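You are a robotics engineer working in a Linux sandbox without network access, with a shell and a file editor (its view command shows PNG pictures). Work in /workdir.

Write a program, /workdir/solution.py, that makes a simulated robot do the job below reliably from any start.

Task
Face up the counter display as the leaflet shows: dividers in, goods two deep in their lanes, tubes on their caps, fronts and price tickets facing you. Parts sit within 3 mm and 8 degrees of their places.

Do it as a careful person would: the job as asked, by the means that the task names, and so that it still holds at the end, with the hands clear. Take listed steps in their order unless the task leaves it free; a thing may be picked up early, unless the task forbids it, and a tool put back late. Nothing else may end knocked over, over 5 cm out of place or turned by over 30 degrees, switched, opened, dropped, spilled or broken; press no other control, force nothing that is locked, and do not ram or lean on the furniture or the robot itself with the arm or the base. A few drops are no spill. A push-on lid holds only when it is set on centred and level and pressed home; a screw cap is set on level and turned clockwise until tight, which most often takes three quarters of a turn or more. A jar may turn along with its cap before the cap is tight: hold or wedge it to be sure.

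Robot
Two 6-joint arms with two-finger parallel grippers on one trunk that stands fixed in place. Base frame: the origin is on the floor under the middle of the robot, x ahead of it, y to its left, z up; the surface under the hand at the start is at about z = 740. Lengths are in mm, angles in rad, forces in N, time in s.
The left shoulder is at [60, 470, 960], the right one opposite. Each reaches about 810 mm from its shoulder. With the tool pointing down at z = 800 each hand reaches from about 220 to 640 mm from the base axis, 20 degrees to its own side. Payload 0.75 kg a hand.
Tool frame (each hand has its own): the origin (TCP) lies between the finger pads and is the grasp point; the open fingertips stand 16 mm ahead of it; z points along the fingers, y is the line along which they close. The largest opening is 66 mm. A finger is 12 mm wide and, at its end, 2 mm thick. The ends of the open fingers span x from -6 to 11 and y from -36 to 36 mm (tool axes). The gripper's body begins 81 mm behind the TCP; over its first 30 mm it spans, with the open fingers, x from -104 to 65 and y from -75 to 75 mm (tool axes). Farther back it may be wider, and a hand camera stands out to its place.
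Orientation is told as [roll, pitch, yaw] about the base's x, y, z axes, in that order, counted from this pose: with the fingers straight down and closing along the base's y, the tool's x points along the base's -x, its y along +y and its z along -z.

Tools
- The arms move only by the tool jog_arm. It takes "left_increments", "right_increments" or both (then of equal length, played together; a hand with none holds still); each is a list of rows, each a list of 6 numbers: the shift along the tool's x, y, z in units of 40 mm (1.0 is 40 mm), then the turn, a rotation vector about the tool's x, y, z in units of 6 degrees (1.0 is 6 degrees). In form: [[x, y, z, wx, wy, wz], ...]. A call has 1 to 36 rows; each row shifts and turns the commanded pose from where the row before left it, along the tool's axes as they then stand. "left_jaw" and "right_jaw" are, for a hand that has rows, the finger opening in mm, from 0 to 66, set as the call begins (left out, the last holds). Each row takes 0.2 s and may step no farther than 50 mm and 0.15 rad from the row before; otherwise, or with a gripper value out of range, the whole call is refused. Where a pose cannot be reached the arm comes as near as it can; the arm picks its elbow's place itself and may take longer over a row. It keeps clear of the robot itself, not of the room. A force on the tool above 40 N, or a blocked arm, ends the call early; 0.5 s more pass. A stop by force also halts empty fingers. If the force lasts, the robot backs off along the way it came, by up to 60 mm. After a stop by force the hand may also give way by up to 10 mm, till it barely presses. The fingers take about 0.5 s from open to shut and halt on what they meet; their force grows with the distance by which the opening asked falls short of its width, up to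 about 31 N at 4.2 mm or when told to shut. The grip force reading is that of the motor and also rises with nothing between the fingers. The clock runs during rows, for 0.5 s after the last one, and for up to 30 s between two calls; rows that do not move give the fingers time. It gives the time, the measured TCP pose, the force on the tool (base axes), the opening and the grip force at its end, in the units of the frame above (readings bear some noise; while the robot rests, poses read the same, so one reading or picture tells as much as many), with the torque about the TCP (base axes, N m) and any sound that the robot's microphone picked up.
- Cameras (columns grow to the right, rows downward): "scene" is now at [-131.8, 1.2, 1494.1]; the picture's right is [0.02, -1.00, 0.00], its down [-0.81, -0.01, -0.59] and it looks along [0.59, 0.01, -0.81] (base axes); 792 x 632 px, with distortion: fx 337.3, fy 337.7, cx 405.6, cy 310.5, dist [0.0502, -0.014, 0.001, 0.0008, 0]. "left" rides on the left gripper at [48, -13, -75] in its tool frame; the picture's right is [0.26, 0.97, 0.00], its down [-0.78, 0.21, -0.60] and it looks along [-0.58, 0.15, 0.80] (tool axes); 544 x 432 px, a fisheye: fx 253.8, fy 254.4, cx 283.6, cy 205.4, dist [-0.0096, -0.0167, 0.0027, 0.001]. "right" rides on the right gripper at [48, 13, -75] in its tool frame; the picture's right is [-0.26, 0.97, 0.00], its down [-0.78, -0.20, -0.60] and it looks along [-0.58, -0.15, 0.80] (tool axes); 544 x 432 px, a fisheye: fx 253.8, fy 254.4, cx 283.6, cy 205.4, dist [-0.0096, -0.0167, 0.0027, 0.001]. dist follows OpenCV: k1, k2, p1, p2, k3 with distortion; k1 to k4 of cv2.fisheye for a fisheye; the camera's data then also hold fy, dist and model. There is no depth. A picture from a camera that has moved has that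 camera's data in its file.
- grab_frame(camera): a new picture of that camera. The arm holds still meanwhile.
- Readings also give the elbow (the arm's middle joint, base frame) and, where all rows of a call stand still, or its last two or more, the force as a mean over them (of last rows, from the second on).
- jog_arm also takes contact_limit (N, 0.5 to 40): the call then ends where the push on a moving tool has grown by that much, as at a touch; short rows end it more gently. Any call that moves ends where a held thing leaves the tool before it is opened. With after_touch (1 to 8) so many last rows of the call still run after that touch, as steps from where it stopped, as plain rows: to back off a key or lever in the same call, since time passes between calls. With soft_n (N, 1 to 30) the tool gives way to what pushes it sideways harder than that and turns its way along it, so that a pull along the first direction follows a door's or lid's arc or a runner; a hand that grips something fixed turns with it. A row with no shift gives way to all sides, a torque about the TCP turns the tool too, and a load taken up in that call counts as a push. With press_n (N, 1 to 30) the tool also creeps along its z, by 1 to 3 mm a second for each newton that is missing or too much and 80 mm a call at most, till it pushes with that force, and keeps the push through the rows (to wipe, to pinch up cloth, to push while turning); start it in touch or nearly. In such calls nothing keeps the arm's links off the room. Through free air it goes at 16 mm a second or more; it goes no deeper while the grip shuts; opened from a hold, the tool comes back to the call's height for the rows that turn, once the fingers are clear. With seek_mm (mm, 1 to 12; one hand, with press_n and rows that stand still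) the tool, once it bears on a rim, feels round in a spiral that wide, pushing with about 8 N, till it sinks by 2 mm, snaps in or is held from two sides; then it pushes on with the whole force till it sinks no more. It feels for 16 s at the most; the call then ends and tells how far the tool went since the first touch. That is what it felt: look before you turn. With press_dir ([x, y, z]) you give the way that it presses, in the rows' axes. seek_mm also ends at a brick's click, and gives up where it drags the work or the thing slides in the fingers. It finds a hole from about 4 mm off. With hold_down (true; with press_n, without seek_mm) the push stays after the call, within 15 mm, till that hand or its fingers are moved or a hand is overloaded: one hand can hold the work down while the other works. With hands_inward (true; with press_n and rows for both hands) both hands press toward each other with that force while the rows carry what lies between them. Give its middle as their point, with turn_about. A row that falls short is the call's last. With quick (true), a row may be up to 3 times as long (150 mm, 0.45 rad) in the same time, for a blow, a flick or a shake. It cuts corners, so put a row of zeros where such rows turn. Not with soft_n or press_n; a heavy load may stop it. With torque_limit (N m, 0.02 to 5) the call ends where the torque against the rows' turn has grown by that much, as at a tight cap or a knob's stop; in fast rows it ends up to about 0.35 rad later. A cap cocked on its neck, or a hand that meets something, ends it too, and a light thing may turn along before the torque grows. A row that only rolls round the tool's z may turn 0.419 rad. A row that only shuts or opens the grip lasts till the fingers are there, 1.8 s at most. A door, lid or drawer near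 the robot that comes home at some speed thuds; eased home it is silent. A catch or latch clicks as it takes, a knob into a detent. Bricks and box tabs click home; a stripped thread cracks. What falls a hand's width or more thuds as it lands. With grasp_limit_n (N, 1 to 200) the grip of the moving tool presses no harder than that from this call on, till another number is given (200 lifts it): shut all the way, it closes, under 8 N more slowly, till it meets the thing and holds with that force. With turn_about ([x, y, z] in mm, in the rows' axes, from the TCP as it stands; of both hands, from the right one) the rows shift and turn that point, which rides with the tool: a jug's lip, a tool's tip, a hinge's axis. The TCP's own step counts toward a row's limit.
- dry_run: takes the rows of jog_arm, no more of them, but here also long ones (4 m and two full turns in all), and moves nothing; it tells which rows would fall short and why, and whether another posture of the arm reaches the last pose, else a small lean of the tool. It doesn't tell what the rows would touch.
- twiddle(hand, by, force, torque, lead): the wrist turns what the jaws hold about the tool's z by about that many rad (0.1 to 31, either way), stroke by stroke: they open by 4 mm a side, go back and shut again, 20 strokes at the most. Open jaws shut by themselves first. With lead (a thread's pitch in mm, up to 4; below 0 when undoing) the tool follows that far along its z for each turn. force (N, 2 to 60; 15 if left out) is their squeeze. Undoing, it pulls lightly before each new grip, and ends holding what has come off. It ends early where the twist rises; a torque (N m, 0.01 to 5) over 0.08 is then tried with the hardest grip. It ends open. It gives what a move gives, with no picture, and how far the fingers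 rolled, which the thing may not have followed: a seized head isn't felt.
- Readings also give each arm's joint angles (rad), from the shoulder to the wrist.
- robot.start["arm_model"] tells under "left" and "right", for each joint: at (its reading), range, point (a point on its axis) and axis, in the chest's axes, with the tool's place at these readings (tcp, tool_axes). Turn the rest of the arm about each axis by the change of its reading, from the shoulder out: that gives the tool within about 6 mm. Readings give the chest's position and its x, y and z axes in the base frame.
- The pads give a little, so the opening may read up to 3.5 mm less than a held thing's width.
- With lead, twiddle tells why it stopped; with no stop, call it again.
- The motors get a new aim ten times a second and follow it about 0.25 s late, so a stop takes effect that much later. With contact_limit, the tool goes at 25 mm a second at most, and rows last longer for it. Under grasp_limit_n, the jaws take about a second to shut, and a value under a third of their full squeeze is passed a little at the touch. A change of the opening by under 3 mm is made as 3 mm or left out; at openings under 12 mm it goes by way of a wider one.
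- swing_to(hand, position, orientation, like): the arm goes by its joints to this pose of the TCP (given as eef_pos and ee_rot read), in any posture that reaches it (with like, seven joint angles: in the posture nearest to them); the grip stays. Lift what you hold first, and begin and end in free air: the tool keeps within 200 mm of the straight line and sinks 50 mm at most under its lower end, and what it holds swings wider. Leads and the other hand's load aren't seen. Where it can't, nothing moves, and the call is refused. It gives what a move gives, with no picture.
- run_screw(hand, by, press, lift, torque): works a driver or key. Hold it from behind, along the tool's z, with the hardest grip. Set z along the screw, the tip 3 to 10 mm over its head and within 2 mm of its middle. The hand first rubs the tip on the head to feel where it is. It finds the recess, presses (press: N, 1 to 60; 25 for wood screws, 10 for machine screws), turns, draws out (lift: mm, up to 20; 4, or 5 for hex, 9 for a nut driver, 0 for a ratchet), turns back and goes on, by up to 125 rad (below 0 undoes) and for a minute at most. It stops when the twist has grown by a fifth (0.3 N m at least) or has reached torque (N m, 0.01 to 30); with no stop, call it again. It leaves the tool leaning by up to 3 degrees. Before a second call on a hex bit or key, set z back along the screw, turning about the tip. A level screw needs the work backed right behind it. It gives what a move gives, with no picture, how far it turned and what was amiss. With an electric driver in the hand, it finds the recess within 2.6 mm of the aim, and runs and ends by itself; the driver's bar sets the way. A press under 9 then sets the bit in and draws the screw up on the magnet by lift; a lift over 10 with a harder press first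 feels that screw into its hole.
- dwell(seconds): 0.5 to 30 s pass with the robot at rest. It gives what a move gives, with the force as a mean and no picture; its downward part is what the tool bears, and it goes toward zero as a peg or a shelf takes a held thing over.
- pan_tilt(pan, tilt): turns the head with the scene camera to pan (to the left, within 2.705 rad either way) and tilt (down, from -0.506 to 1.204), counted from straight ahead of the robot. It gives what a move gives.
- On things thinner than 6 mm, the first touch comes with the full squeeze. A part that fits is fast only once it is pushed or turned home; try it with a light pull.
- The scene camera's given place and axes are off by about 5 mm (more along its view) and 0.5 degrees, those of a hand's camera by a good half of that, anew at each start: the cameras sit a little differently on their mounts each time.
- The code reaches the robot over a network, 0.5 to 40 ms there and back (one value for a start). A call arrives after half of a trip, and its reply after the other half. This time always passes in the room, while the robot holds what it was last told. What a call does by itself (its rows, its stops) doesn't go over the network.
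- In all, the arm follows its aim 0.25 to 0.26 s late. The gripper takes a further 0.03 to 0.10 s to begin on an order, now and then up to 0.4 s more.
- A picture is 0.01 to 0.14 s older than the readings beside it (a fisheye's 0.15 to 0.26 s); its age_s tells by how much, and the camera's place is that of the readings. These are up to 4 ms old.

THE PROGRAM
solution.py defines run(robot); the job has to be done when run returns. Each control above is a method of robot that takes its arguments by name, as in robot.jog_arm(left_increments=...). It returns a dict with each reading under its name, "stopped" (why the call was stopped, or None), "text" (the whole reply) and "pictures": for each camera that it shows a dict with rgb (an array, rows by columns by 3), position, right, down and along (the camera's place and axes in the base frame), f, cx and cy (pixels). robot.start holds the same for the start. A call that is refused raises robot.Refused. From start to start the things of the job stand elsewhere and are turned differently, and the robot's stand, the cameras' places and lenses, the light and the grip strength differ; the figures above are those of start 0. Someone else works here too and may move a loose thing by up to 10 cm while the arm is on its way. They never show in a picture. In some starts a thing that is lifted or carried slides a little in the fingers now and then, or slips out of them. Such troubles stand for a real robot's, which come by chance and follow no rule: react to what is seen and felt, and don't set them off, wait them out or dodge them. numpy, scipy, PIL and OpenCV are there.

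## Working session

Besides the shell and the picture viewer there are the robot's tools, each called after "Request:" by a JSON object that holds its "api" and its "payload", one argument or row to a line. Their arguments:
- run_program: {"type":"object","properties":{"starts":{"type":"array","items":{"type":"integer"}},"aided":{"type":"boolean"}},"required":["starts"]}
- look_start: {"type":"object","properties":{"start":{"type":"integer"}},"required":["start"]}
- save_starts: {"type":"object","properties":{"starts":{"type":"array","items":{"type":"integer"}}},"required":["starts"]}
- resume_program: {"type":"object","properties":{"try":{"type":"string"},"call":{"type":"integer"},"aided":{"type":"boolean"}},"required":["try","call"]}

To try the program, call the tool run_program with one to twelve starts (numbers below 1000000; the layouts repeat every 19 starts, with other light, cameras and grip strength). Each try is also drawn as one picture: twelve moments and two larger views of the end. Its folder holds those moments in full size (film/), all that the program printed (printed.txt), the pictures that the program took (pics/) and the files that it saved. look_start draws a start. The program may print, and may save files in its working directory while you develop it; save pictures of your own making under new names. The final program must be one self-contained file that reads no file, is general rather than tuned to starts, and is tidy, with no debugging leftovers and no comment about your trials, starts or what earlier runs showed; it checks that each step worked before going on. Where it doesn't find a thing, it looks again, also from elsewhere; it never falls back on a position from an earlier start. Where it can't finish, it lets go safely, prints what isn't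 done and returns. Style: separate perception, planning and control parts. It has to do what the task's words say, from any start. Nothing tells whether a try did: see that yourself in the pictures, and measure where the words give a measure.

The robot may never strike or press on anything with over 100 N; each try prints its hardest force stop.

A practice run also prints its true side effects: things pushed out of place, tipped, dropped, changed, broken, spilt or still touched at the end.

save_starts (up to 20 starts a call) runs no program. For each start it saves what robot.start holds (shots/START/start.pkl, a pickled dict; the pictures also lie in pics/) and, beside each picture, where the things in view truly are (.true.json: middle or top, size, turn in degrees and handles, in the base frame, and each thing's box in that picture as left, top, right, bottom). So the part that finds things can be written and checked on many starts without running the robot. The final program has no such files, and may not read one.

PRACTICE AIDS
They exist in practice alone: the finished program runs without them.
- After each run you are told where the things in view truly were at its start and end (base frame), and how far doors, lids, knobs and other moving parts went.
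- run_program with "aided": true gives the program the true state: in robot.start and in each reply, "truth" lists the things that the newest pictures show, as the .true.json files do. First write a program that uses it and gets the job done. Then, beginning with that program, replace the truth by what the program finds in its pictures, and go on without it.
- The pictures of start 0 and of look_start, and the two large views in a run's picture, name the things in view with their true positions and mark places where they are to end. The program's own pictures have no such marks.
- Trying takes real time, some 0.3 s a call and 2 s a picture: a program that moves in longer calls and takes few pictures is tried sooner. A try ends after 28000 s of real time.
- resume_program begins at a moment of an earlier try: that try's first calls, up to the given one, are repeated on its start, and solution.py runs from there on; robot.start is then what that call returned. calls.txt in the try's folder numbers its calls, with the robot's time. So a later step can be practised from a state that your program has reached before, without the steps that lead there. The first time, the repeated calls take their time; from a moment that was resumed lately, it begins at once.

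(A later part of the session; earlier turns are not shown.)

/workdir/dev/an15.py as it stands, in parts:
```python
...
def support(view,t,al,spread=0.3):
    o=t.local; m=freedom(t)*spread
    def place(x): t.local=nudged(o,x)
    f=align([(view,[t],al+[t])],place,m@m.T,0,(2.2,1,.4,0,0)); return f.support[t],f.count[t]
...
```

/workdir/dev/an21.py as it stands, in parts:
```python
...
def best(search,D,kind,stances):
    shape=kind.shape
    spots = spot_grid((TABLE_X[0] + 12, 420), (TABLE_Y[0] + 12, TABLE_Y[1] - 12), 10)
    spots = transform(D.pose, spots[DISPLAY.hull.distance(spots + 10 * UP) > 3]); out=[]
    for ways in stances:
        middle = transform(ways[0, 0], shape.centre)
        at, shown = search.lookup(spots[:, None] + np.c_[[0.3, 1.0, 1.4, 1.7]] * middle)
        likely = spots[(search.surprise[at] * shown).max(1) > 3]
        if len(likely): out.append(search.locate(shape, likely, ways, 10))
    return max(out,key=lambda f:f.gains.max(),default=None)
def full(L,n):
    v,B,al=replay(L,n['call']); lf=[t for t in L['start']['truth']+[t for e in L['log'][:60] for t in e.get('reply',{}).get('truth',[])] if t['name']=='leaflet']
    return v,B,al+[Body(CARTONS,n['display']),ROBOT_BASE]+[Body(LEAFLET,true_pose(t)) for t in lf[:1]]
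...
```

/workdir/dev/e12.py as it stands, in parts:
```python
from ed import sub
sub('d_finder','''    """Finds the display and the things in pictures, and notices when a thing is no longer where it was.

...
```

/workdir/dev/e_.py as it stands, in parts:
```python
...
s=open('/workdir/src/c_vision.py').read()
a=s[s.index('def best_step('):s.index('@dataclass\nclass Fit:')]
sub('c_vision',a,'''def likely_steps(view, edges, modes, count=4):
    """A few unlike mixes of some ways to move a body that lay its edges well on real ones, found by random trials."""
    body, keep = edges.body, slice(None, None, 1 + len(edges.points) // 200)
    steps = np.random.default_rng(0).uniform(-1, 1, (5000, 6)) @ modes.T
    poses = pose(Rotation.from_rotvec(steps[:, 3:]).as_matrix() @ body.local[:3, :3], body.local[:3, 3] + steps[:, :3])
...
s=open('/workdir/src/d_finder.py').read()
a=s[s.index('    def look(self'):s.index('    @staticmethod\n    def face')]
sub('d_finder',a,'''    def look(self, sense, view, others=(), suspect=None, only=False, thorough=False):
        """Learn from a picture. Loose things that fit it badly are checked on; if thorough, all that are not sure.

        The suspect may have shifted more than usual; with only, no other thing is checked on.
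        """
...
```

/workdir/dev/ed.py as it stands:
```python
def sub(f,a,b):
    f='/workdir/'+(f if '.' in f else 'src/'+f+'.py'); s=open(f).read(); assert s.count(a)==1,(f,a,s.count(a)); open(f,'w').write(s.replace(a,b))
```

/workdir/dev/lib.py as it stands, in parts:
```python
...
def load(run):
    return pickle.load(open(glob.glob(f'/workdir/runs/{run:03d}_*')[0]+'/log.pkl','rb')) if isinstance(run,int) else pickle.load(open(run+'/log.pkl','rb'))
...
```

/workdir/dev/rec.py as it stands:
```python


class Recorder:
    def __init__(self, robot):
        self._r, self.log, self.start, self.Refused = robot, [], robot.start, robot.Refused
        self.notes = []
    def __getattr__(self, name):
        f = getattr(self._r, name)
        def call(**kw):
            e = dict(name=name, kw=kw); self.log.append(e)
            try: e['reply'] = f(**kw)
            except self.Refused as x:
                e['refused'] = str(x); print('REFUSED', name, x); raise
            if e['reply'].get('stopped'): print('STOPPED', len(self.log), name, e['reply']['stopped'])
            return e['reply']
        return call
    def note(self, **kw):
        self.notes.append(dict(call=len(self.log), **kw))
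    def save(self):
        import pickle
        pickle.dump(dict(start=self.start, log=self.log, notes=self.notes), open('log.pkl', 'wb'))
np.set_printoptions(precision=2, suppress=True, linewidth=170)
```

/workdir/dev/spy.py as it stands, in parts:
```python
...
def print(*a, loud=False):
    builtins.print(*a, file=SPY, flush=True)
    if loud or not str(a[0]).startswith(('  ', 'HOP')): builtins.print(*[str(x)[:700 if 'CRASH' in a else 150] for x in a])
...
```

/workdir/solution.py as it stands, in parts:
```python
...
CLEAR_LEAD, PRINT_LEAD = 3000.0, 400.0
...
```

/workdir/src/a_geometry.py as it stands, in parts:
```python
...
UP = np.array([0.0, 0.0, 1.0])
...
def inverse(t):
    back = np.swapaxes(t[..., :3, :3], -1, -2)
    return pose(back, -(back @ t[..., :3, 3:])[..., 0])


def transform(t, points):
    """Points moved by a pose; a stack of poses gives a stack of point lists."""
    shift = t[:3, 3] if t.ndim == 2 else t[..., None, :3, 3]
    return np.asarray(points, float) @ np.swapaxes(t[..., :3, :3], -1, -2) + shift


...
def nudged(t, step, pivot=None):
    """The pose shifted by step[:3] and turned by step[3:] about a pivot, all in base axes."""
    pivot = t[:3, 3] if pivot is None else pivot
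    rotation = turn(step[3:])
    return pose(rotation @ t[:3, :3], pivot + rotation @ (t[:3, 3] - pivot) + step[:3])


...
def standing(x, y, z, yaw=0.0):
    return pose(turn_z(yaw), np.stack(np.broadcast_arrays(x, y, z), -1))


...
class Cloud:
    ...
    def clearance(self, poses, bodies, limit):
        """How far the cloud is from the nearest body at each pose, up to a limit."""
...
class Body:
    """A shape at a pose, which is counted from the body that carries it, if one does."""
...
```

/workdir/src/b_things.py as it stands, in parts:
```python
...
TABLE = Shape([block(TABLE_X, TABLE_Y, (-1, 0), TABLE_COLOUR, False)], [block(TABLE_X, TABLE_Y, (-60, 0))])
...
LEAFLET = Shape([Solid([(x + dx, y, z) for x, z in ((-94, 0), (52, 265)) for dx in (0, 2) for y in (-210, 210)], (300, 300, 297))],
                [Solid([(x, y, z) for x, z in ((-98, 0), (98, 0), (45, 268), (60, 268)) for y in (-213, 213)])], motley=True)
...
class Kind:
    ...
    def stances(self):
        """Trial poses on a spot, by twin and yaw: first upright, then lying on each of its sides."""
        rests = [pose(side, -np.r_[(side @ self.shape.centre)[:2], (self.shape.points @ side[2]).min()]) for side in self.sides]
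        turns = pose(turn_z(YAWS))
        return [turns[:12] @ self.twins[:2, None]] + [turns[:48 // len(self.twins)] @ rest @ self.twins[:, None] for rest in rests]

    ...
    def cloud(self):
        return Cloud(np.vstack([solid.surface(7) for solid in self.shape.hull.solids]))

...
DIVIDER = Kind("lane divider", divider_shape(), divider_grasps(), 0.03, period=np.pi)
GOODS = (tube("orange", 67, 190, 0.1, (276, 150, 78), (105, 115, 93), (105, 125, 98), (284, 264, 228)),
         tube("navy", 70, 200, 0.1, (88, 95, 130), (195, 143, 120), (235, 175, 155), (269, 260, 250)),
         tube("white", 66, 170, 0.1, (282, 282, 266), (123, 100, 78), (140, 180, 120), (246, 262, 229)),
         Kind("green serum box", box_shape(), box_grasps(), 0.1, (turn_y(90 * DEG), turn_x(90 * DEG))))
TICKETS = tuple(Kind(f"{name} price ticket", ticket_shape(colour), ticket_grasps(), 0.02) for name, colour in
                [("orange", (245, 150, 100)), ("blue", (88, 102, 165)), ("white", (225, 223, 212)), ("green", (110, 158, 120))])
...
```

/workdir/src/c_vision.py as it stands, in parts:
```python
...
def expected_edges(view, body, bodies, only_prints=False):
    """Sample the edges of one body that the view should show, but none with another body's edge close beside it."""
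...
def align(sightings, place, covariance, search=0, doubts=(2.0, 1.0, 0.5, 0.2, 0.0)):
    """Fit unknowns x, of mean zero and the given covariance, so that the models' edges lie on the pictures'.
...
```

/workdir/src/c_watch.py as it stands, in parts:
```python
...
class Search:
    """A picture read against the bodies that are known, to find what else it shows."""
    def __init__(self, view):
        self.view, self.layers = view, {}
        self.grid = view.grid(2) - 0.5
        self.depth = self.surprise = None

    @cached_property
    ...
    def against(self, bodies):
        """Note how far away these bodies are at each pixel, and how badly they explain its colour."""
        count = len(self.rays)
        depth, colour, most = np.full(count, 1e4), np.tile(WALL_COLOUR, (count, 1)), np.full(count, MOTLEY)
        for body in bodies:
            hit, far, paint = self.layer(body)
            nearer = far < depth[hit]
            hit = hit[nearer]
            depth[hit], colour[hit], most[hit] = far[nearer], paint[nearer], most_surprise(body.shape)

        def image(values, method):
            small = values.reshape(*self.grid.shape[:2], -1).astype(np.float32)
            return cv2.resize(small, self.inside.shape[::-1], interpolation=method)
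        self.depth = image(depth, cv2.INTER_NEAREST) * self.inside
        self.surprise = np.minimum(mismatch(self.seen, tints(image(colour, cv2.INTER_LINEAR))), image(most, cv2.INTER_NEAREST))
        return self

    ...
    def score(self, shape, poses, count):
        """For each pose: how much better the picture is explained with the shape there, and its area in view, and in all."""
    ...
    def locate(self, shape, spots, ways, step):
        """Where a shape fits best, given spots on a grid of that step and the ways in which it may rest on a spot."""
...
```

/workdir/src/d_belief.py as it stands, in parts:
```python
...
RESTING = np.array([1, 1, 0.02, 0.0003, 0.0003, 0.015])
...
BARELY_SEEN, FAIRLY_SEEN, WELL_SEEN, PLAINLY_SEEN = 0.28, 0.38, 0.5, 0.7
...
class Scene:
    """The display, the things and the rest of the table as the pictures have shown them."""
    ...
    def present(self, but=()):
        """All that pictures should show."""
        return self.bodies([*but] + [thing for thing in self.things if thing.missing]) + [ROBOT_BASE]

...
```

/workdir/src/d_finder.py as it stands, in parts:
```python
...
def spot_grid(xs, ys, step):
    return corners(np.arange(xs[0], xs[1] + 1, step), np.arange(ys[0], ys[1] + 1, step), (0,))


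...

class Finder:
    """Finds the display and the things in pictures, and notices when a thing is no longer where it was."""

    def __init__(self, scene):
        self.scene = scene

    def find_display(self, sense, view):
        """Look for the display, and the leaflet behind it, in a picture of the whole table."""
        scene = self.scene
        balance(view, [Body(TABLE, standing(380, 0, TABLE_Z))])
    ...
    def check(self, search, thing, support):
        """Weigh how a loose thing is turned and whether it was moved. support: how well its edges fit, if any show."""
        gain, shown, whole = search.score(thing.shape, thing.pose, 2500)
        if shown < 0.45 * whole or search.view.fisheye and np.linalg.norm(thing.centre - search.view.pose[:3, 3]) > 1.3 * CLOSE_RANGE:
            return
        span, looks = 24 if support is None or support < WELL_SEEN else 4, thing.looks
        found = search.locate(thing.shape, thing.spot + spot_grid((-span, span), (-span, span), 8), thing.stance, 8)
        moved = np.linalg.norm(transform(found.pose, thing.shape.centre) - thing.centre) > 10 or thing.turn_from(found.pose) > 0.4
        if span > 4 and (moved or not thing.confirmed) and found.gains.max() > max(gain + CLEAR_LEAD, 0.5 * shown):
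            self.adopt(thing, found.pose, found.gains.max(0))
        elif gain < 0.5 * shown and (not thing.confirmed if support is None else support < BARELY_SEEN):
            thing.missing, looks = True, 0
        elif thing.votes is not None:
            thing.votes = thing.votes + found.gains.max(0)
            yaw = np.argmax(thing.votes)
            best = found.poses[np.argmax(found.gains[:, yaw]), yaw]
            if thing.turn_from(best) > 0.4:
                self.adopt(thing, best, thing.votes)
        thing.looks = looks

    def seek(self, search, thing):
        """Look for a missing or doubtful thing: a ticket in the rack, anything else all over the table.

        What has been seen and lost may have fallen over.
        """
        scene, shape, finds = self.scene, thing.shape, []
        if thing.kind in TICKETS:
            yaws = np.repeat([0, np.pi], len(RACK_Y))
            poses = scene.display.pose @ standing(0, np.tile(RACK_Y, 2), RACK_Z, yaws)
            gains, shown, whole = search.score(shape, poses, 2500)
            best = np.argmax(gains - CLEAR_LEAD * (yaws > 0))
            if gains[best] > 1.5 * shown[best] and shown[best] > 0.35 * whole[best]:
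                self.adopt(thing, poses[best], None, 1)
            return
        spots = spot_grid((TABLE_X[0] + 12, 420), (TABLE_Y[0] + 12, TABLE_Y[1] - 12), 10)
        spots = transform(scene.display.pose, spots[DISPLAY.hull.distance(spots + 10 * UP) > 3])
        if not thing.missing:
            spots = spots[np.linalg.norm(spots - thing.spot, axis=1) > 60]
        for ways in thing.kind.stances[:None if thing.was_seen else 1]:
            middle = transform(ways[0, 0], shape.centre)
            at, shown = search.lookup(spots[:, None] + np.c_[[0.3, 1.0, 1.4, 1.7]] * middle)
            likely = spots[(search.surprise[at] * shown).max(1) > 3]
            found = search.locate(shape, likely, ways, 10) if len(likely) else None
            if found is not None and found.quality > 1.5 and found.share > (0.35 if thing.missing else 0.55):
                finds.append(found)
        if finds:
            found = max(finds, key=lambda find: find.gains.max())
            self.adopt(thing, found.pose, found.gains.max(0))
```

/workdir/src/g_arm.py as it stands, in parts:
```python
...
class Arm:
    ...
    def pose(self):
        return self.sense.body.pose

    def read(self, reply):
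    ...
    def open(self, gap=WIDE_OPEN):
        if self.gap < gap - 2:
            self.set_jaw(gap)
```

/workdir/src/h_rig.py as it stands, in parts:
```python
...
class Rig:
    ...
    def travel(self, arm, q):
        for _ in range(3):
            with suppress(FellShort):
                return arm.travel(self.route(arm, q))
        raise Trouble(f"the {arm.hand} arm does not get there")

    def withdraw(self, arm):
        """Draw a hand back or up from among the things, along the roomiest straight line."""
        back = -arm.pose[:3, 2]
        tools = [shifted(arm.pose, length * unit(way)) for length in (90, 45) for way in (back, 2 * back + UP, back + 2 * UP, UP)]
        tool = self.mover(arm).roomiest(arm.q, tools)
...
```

```bash
cd /workdir && cat > dev/an22.py <<'EOF'
import sys; exec(open('/workdir/dev/an21.py').read().split("if __name__")[0])
def verify(view,kind,at,around):
    b=Body(kind.shape,at); bodies=around+[b]
    def place(x): b.local=nudged(at,x)
    if len(expected_edges(view,b,bodies).points)<5: return 0,0,0
    fit=align([(view,[b],bodies)],place,np.diag((4*RESTING*[1,1,1,1,1,2])**2))
    return fit.support[b],fit.count[b],kind.cloud.clearance(b.pose[None],[a for a in around if a.shape is not TABLE],20)[0]
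for run in sys.argv[1:]:
    L=load('/workdir/runs/'+run); first=[n for n in L['notes'] if n['kind']=='hop'][0]['call']
    P=[n for n in L['notes'] if n['kind']=='pic' and n['call']<=first and not any(m for k,p,m in n['things'])][-5:]
    P+=[n for n in L['notes'] if n['kind']=='pic' and n['hand']=='scene' and n['call']>first][:1]
    for n in P:
        v,B,al=full(L,n); s=Search(v); txt=[]
        for kind in (DIVIDER,)+GOODS:
            f=best(s.against(al),B[0],kind,kind.stances[:1])
            if f is not None and f.quality>1.5 and f.share>.35: txt.append('\n     GHOST %s q%.1f s%.2f %s sup %.2f n%d clr %.0f'%(kind.name[:5],f.quality,f.share,np.round(transform(inverse(B[0].pose),f.pose[:3,3])[:2]),*verify(v,kind,f.pose,al)))
        real=[]
        for b in B[1:]:
            kind=[k for k in KINDS.values() if k.shape is b.shape][0]
            if kind in TICKETS: continue
            ar=[a for a in al if a is not b]
            g,sh,wh=s.against(ar).score(b.shape,b.pose,2500)
            if sh>.35*wh:
                f=s.locate(b.shape,b.pose[:3,3]+[3,-4,0]+spot_grid((-20,20),(-20,20),10),kind.stances[0],10)
                if f.quality>1.5 and f.share>.35: real.append('%s%.2f/%d/%.0f'%(kind.name[0],*verify(v,kind,f.pose,ar)))
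        print(run[-7:],n['call'],n['hand'][0],' '.join(sorted(real)),'|',*txt,flush=True)
EOF
export OMP_NUM_THREADS=1 OPENBLAS_NUM_THREADS=1
(python -u dev/an22.py 021_start26 021_start27 020_start1 > /tmp/a.txt 2>&1 &  python -u dev/an22.py 021_start28 021_start29 021_start30 > /tmp/b.txt 2>&1; wait); cat /tmp/a.txt /tmp/b.txt
```

```text
start26 33 r g0.79/71/20 n0.62/89/20 n0.85/44/-1 o0.52/38/20 | 
     GHOST lane  q4.9 s0.75 [ 54. 252.] sup 0.95 n41 clr 20
start26 35 r l0.79/66/20 l0.88/34/20 n0.50/43/20 o0.66/35/20 w0.70/71/20 w0.81/39/20 | 
     GHOST lane  q5.5 s0.66 [ 54. 248.] sup 0.33 n48 clr 20
start26 37 r g0.89/56/20 l0.64/66/20 l0.90/27/20 n0.70/86/20 w0.58/109/20 w0.84/54/20 |
start26 39 r g0.67/31/20 g0.74/41/20 l0.68/65/20 n0.83/53/20 n0.91/83/-2 o0.76/97/20 o0.94/51/20 w0.18/37/20 | 
     GHOST lane  q3.5 s0.90 [ 167. -167.] sup 0.09 n44 clr -8
start26 41 r g0.60/72/20 g0.83/44/20 l0.83/47/20 n0.76/94/-2 n0.96/54/20 o0.96/56/20 |
start26 44 s g0.97/33/20 l0.73/27/20 l0.97/30/20 n0.88/54/20 o0.98/49/20 w0.73/54/20 w0.83/28/20 | 
     GHOST lane  q1.8 s0.44 [ 47. 250.] sup 0.94 n16 clr 20
start27 25 r g0.84/48/20 l0.80/64/20 n0.82/43/7 o0.95/81/20 w0.81/48/20 |
start27 27 r g0.98/56/20 l0.61/30/20 n0.83/70/7 o1.00/52/20 w0.53/86/20 |
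start27 30 l g0.81/50/20 l0.65/7/20 l0.95/34/12 l0.96/23/20 n0.81/71/7 n0.85/26/12 w0.80/103/20 | 
     GHOST lane  q2.8 s0.96 [164. 166.] sup 0.09 n40 clr -10
start27 34 s g0.99/27/20 g1.00/44/20 l0.71/31/20 l0.72/33/20 l0.85/18/15 o0.87/49/20 w0.81/24/20 w0.88/63/20 |
_start1 18 l g0.78/52/20 o0.50/21/20 o0.94/16/20 w0.68/74/20 | 
     GHOST lane  q3.1 s0.93 [175. 162.] sup 0.29 n19 clr -10
_start1 20 l g0.85/48/20 n0.71/119/20 |
_start1 22 l n0.67/122/20 o0.73/89/20 | 
     GHOST lane  q3.3 s0.64 [165. 166.] sup 0.04 n26 clr -8
_start1 24 l o0.77/93/20 | 
     GHOST lane  q2.1 s0.88 [173. 165.] sup 0.10 n37 clr -8
_start1 27 r g0.93/63/20 |
_start1 31 s g0.98/41/20 l0.60/21/16 l0.80/10/16 l1.00/21/20 n0.93/43/20 o0.91/47/20 o0.96/37/20 w0.77/47/20 w0.84/53/20 |
start28 21 r l0.85/42/20 l0.91/47/6 n0.67/104/20 o0.84/43/20 w0.67/62/20 |
start28 24 l g0.56/28/20 n0.90/124/20 o0.95/108/20 w0.66/48/20 | 
     GHOST lane  q2.1 s0.98 [171. 163.] sup 0.30 n15 clr -10
start28 27 l g0.73/64/20 g0.87/20/20 l0.70/19/7 l0.80/30/3 l1.00/22/20 n0.98/90/20 o0.86/34/20 o0.91/73/20 w0.77/86/20 | 
     GHOST lane  q1.8 s0.98 [172. 165.] sup 0.13 n13 clr -10
start28 29 l g0.89/78/20 l0.90/31/3 l0.95/27/7 o0.66/84/20 w0.74/96/20 | 
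     GHOST lane  q2.6 s0.92 [166. 165.] sup 0.22 n20 clr -10
start28 31 l g0.94/25/20 l0.74/49/6 l0.81/56/2 l0.85/48/20 n0.89/67/20 o0.96/39/20 w0.86/66/20 |
start28 35 s g0.87/47/20 g0.98/47/20 l0.75/18/20 l0.77/16/15 l0.80/36/2 n0.75/63/20 o0.71/54/20 o0.94/68/20 w0.80/46/20 |
start29 18 r g0.81/45/20 o0.68/34/20 w0.61/81/20 | 
     GHOST lane  q2.6 s0.99 [ 418. -183.] sup 0.03 n41 clr -41
start29 21 r g0.96/62/20 o0.61/69/20 w0.42/63/20 |
start29 24 l g0.94/33/20 n0.73/95/20 o0.94/63/20 w0.92/70/20 | 
     GHOST lane  q4.3 s0.99 [358. 180.] sup 0.09 n28 clr -41 
     GHOST orang q3.4 s0.36 [378. 147.] sup 0.13 n22 clr -64 
     GHOST white q2.2 s0.48 [391. 141.] sup 0.09 n23 clr -68
start29 26 l g0.91/72/20 l0.88/22/11 o0.91/77/20 w0.93/83/20 | 
     GHOST lane  q3.8 s0.98 [368. 172.] sup 0.01 n34 clr -48 
     GHOST orang q2.9 s0.39 [393. 147.] sup 0.02 n28 clr -68 
     GHOST navy  q2.1 s0.41 [358. 165.] sup 0.07 n36 clr -66 
     GHOST white q2.6 s0.44 [379. 143.] sup 0.02 n21 clr -68
start29 28 l g1.00/20/20 l0.90/25/20 l0.92/43/10 l0.94/25/17 n0.73/35/20 w0.78/88/20 w0.94/24/20 |
start29 33 s g0.98/14/20 g0.98/34/20 l0.67/21/20 l0.99/28/11 l1.00/23/20 n0.80/30/20 n0.90/67/20 o0.81/40/20 w0.95/51/20 |
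start30 23 r g0.56/9/20 g0.77/75/20 l0.33/12/8 l0.74/41/18 n0.82/73/20 o0.73/74/20 o0.74/14/13 | 
     GHOST lane  q2.8 s0.46 [ 162. -171.] sup 0.11 n12 clr -13
start30 25 r g0.76/36/20 l0.67/45/17 l0.72/27/18 n0.84/91/20 o0.75/96/20 w0.67/85/20 | 
     GHOST lane  q3.2 s0.72 [ 178. -169.] sup 0.07 n22 clr -13
start30 28 l g0.96/70/20 n0.61/68/20 o0.86/70/7 w0.79/81/20 | 
     GHOST lane  q2.0 s0.40 [185. 170.] sup 0.48 n6 clr -12
start30 30 l l0.93/32/20 n0.84/112/20 o0.75/87/7 w0.74/95/20 | 
     GHOST lane  q3.5 s0.46 [180. 172.] sup 0.06 n13 clr -10
start30 32 l g0.56/34/20 l0.77/35/17 l0.82/38/18 l0.85/64/20 w0.86/19/20 |
start30 36 s g0.82/44/20 l0.43/38/6 l0.74/30/17 l0.89/41/20 n0.82/73/20 o0.94/53/6 w0.85/37/20 w0.85/46/20 | 
     GHOST lane  q2.3 s0.75 [-29.  11.] sup 0.20 n19 clr -6
```

```bash
cd /workdir/dev && cat ed.py && cat > /tmp/e1.py <<'EOF'
from ed import sub
sub('c_watch','''        self.depth = self.surprise = None
''','''        self.bodies = self.depth = self.surprise = None
''')
sub('c_watch','''        count = len(self.rays)
        depth, colour, most =''','''        self.bodies, count = bodies, len(self.rays)
        depth, colour, most =''')
sub('d_finder','''class Finder:
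''','''def bears_out(search, kind, at):
    """Whether a thing found by its colours has room at that pose, and its edges show there."""
    body = Body(kind.shape, at)

    def place(x):
        body.local = nudged(at, x)
    fit = align([(search.view, [body], search.bodies + [body])], place, np.diag((4 * RESTING * [1, 1, 1, 1, 1, 2]) ** 2))
    return fit.support[body] >= FAIRLY_SEEN and kind.cloud.clearance(body.pose[None], search.bodies, 5)[0] > -5


class Finder:
''')
sub('d_finder','''        if span > 4 and (moved or not thing.confirmed) and found.gains.max() > max(gain + CLEAR_LEAD, 0.5 * shown):
''','''        if (span > 4 and (moved or not thing.confirmed) and found.gains.max() > max(gain + CLEAR_LEAD, 0.5 * shown)
                and bears_out(search, thing.kind, found.pose)):
''')
sub('d_finder','''spots + 10 * UP) > 3])''','''spots + 10 * UP) > 6])''')
sub('d_finder','''            found = search.locate(shape, likely, ways, 10) if len(likely) else None
            if found is not None and found.quality > 1.5 and found.share > (0.35 if thing.missing else 0.55):
                finds.append(found)
''','''            for _ in range(3):
                found = search.locate(shape, likely, ways, 10) if len(likely) else None
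                if found is None or found.quality < 1.5:
                    break
                if found.share > (0.35 if thing.missing else 0.55) and bears_out(search, thing.kind, found.pose):
                    finds.append(found)
                    break
                likely = likely[np.linalg.norm((likely - transform(found.pose, shape.centre))[:, :2], axis=1) > 40]
''')
EOF
python /tmp/e1.py 2>&1 || PYTHONPATH=. python /tmp/e1.py; cd ..; cat dev/fake.py | head -80; ls dev
```

```text
def sub(f,a,b):
    f='/workdir/'+(f if '.' in f else 'src/'+f+'.py'); s=open(f).read(); assert s.count(a)==1,(f,a,s.count(a)); open(f,'w').write(s.replace(a,b))
Traceback (most recent call last):
  File "/tmp/e1.py", line 1, in <module>
    from ed import sub
ModuleNotFoundError: No module named 'ed'
import sys; exec(open('/workdir/dev/lib.py').read()); os.chdir('/tmp')
exec(open('/workdir/dev/rec.py').read()); exec(open('/workdir/dev/spy.py').read())
SAG_PER_TORQUE*=0; SAG_PER_LOAD*=0; PLAY*=0; PLAY_PER_TORQUE*=0
class Fake:
    class Refused(Exception): pass
    def __init__(s, st, risk):
        s.start=pickle.load(open(f'/workdir/shots/{st}/start.pkl','rb')); tr={}; s.risk=risk; s.rng=np.random.default_rng(st)
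        for c in ('scene','left','right'):
            for t in json.load(open(f'/workdir/shots/{st}/pics/000_{c}.true.json'))['things']: tr[(t['name'],*t['centre'])]=t
        s.truth=list(tr.values()); s.K={h:Kinematics(h) for h in SIDES}
        s.q={h:np.delete(np.array(s.start[h+'_joint angles']),2) for h in SIDES}; s.t=0; s.gap={h:66. for h in SIDES}; s.carry=None
    def reply(s,stop=None):
        r={'stopped':stop,'t':s.t,'text':''}
        for h in s.q:
            q=s.q[h]; T=s.K[h].tool(q); c=s.carry
            if c and c.arm.hand==h and c.thing.carrier and c.goal is not None and s.gap[h]==0:
                if s.key is not c.goal: s.key=c.goal; s.local=c.thing.local
                foot=(T@s.local)[:3,3]; d=c.goal.pose[2,3]-foot[2]
                if d>0 and np.linalg.norm(foot[:2]-c.goal.pose[:2,3])<30: T=shifted(T,d*UP); o=s.K[h].solve(T); q=o[np.argmin(np.abs(o-q).max(1))]
            r[h+'_eef_pos']=T[:3,3]; r[h+'_ee_rot']=Rotation.from_matrix(T[:3,:3]@TOOL_DOWN).as_euler('xyz'); r[h+'_joint angles']=np.insert(q,2,0); r[h+'_finger_gap']=s.gap[h] or s.width; r[h+'_grasp_force']=0
        return r
    key=None
    def swing_to(s,hand,position,orientation,like): s.q[hand]=np.delete(np.array(like),2); s.t+=1.5; return s.reply()
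    def jog_arm(s,**kw):
        stop=None
        for h in s.q:
            if kw.get(h+'_jaw')==0: s.width=s.carry.hop.grasp.width*(s.rng.random()>s.risk*3)
            s.gap[h]=kw.get(h+'_jaw',s.gap[h])
            for row in kw.get(h+'_increments',[]):
                row=np.array(row); T=s.K[h].tool(s.q[h])@pose(turn(row[3:]*6*DEG),row[:3]*40); o=s.K[h].solve(T); s.q[h]=o[np.argmin(np.abs(o-s.q[h]).max(1))]; s.t+=.2
            if h+'_increments' in kw and s.rng.random()<s.risk and s.carry:
                stop='fake stop'
                if s.gap[h]==0 and s.rng.random()<.3 and s.carry.goal is None: s.width=0; stop='left the tool'
        s.t+=.5
        return s.reply(stop)
def survey(rig):
    fill_from_truth(rig.scene,F.truth,rig.rng); rig.park(); rig.head=HeadSense(View(F.start['pictures']['scene']),rig.scene.belief)
def look(rig,sense,**k):
    for t in rig.scene.things: t.confirmed=True; t.facing=np.array([1e4,0])
    return {t:1 for t in rig.scene.things}
Rig.survey,Rig.look=survey,look; HandSense.find_mount=lambda s,p,r:setattr(s,'mount',inverse(r)@View(p).pose)
_ci=Carry.__init__
def ci(c,*a): _ci(c,*a); F.carry=c
Carry.__init__=ci; Recorder.save=lambda s:None
F=Fake(int(sys.argv[1]),float(sys.argv[2]) if len(sys.argv)>2 else 0); SPY=open('/tmp/spy%s.txt'%sys.argv[1],'w'); run(F)
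an10.py
an11.py
an12.py
an13.py
an14.py
an15.py
an16.py
an17.py
an18.py
an19.py
an20.py
an21.py
an22.py
an3.py
an4.py
an5.py
an6.py
an7.py
an8.py
an9.py
ba.py
ba0.py
ba_b.py
ba_d.py
ba_f.py
ba_t.py
bx.sh
chk.py
cmds.py
cs.py
cs2.py
dba.py
e1.py
e10.py
e11.py
e12.py
e2.py
e3.py
e4.py
e5.py
e6.py
e7.py
e8.py
e9.py
e_.py
ed.py
err1.pkl
err1.py
err2.py
fake.py
hop.py
intr.py
lag.py
lag2.py
lf.py
lib.py
log.pkl
mdl.py
plan.npy
plan2.npy
plate.py
post.py
q.py
rec.py
rect_hand.py
rs.py
s1.py
s2.pkl
s2.py
s3.pkl
s3.py
s4.py
spy.py
st1.py
st2.py
st3.py
st4.py
st5.py
st6.py
sup.py
t1.py
t2.py
t3.py
t4.py
t5.py
t6.py
tickets.py
truth.py
tubes.pkl
unwrap.py
xlib.py
```

```bash
cd /workdir && cat > dev/an23.py <<'EOF'
import sys; exec(open('/workdir/dev/an21.py').read().split("if __name__")[0])
for run in sys.argv[1:]:
    L=load('/workdir/runs/'+run); first=[n for n in L['notes'] if n['kind']=='hop'][0]['call']
    n=[n for n in L['notes'] if n['kind']=='pic' and n['hand']=='scene' and n['call']>first][0]
    v,B,al=full(L,n); sc=Scene(); sc.display.local=B[0].pose; sc.backdrop+=[a for a in al if a.shape is LEAFLET]
    F=Finder(sc); s=Search(v); arms=al[:4]; t0=time.time(); out=[]
    for t in sc.things:
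        F.seek(s.against(sc.present(but=[t])+arms),t)
        d=min(np.linalg.norm(b.centre-t.centre) for b in B if b.shape is t.shape)
        out.append('%s:%s'%(t.kind.name[:2],'MISS' if t.missing else '%.0f'%d))
    print(run,*out,'%.0fs'%(time.time()-t0),flush=True)
b=Body(DIVIDER.shape,standing(-3000,0,0)); print(bears_out(s,DIVIDER,b.pose))
EOF
export OMP_NUM_THREADS=1 OPENBLAS_NUM_THREADS=1
(python -u dev/an23.py 021_start26 021_start27 020_start1 020_start3 020_start4 > /tmp/a.txt 2>&1 &  python -u dev/an23.py 021_start28 021_start29 021_start30 020_start5 020_start6 > /tmp/b.txt 2>&1; wait); cat /tmp/a.txt /tmp/b.txt
```

```text
021_start26 or:1 bl:0 wh:MISS gr:0 or:3 na:3 gr:2 or:MISS na:MISS gr:MISS la:9 la:6 la:MISS wh:1 wh:3 7s
021_start27 or:0 bl:0 wh:0 gr:0 or:1 na:MISS gr:3 or:MISS na:MISS gr:3 la:4 la:3 la:1 wh:3 wh:4 8s
020_start1 or:0 bl:0 wh:0 gr:0 or:3 na:1 gr:4 or:1 na:MISS gr:MISS la:13 la:1 la:14 wh:1 wh:2 7s
020_start3 or:1 bl:0 wh:0 gr:0 or:1 na:3 gr:2 or:2 na:4 gr:MISS la:1 la:3 la:4 wh:2 wh:2 8s
020_start4 or:0 bl:0 wh:MISS gr:MISS or:2 na:1 gr:3 or:MISS na:MISS gr:MISS la:1 la:MISS la:MISS wh:1 wh:MISS 9s
False
021_start28 or:0 bl:0 wh:0 gr:0 or:1 na:1 gr:2 or:2 na:MISS gr:1 la:1 la:4 la:3 wh:2 wh:MISS 7s
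021_start29 or:0 bl:MISS wh:0 gr:0 or:1 na:2 gr:1 or:MISS na:1 gr:1 la:9 la:3 la:2 wh:2 wh:MISS 7s
021_start30 or:0 bl:MISS wh:1 gr:0 or:1 na:2 gr:2 or:MISS na:MISS gr:MISS la:5 la:14 la:4 wh:1 wh:2 8s
020_start5 or:0 bl:MISS wh:0 gr:MISS or:3 na:1 gr:4 or:2 na:MISS gr:MISS la:3 la:10 la:2 wh:2 wh:MISS 8s
020_start6 or:0 bl:0 wh:MISS gr:0 or:1 na:2 gr:3 or:MISS na:MISS gr:MISS la:3 la:3 la:3 wh:1 wh:MISS 9s
False
```

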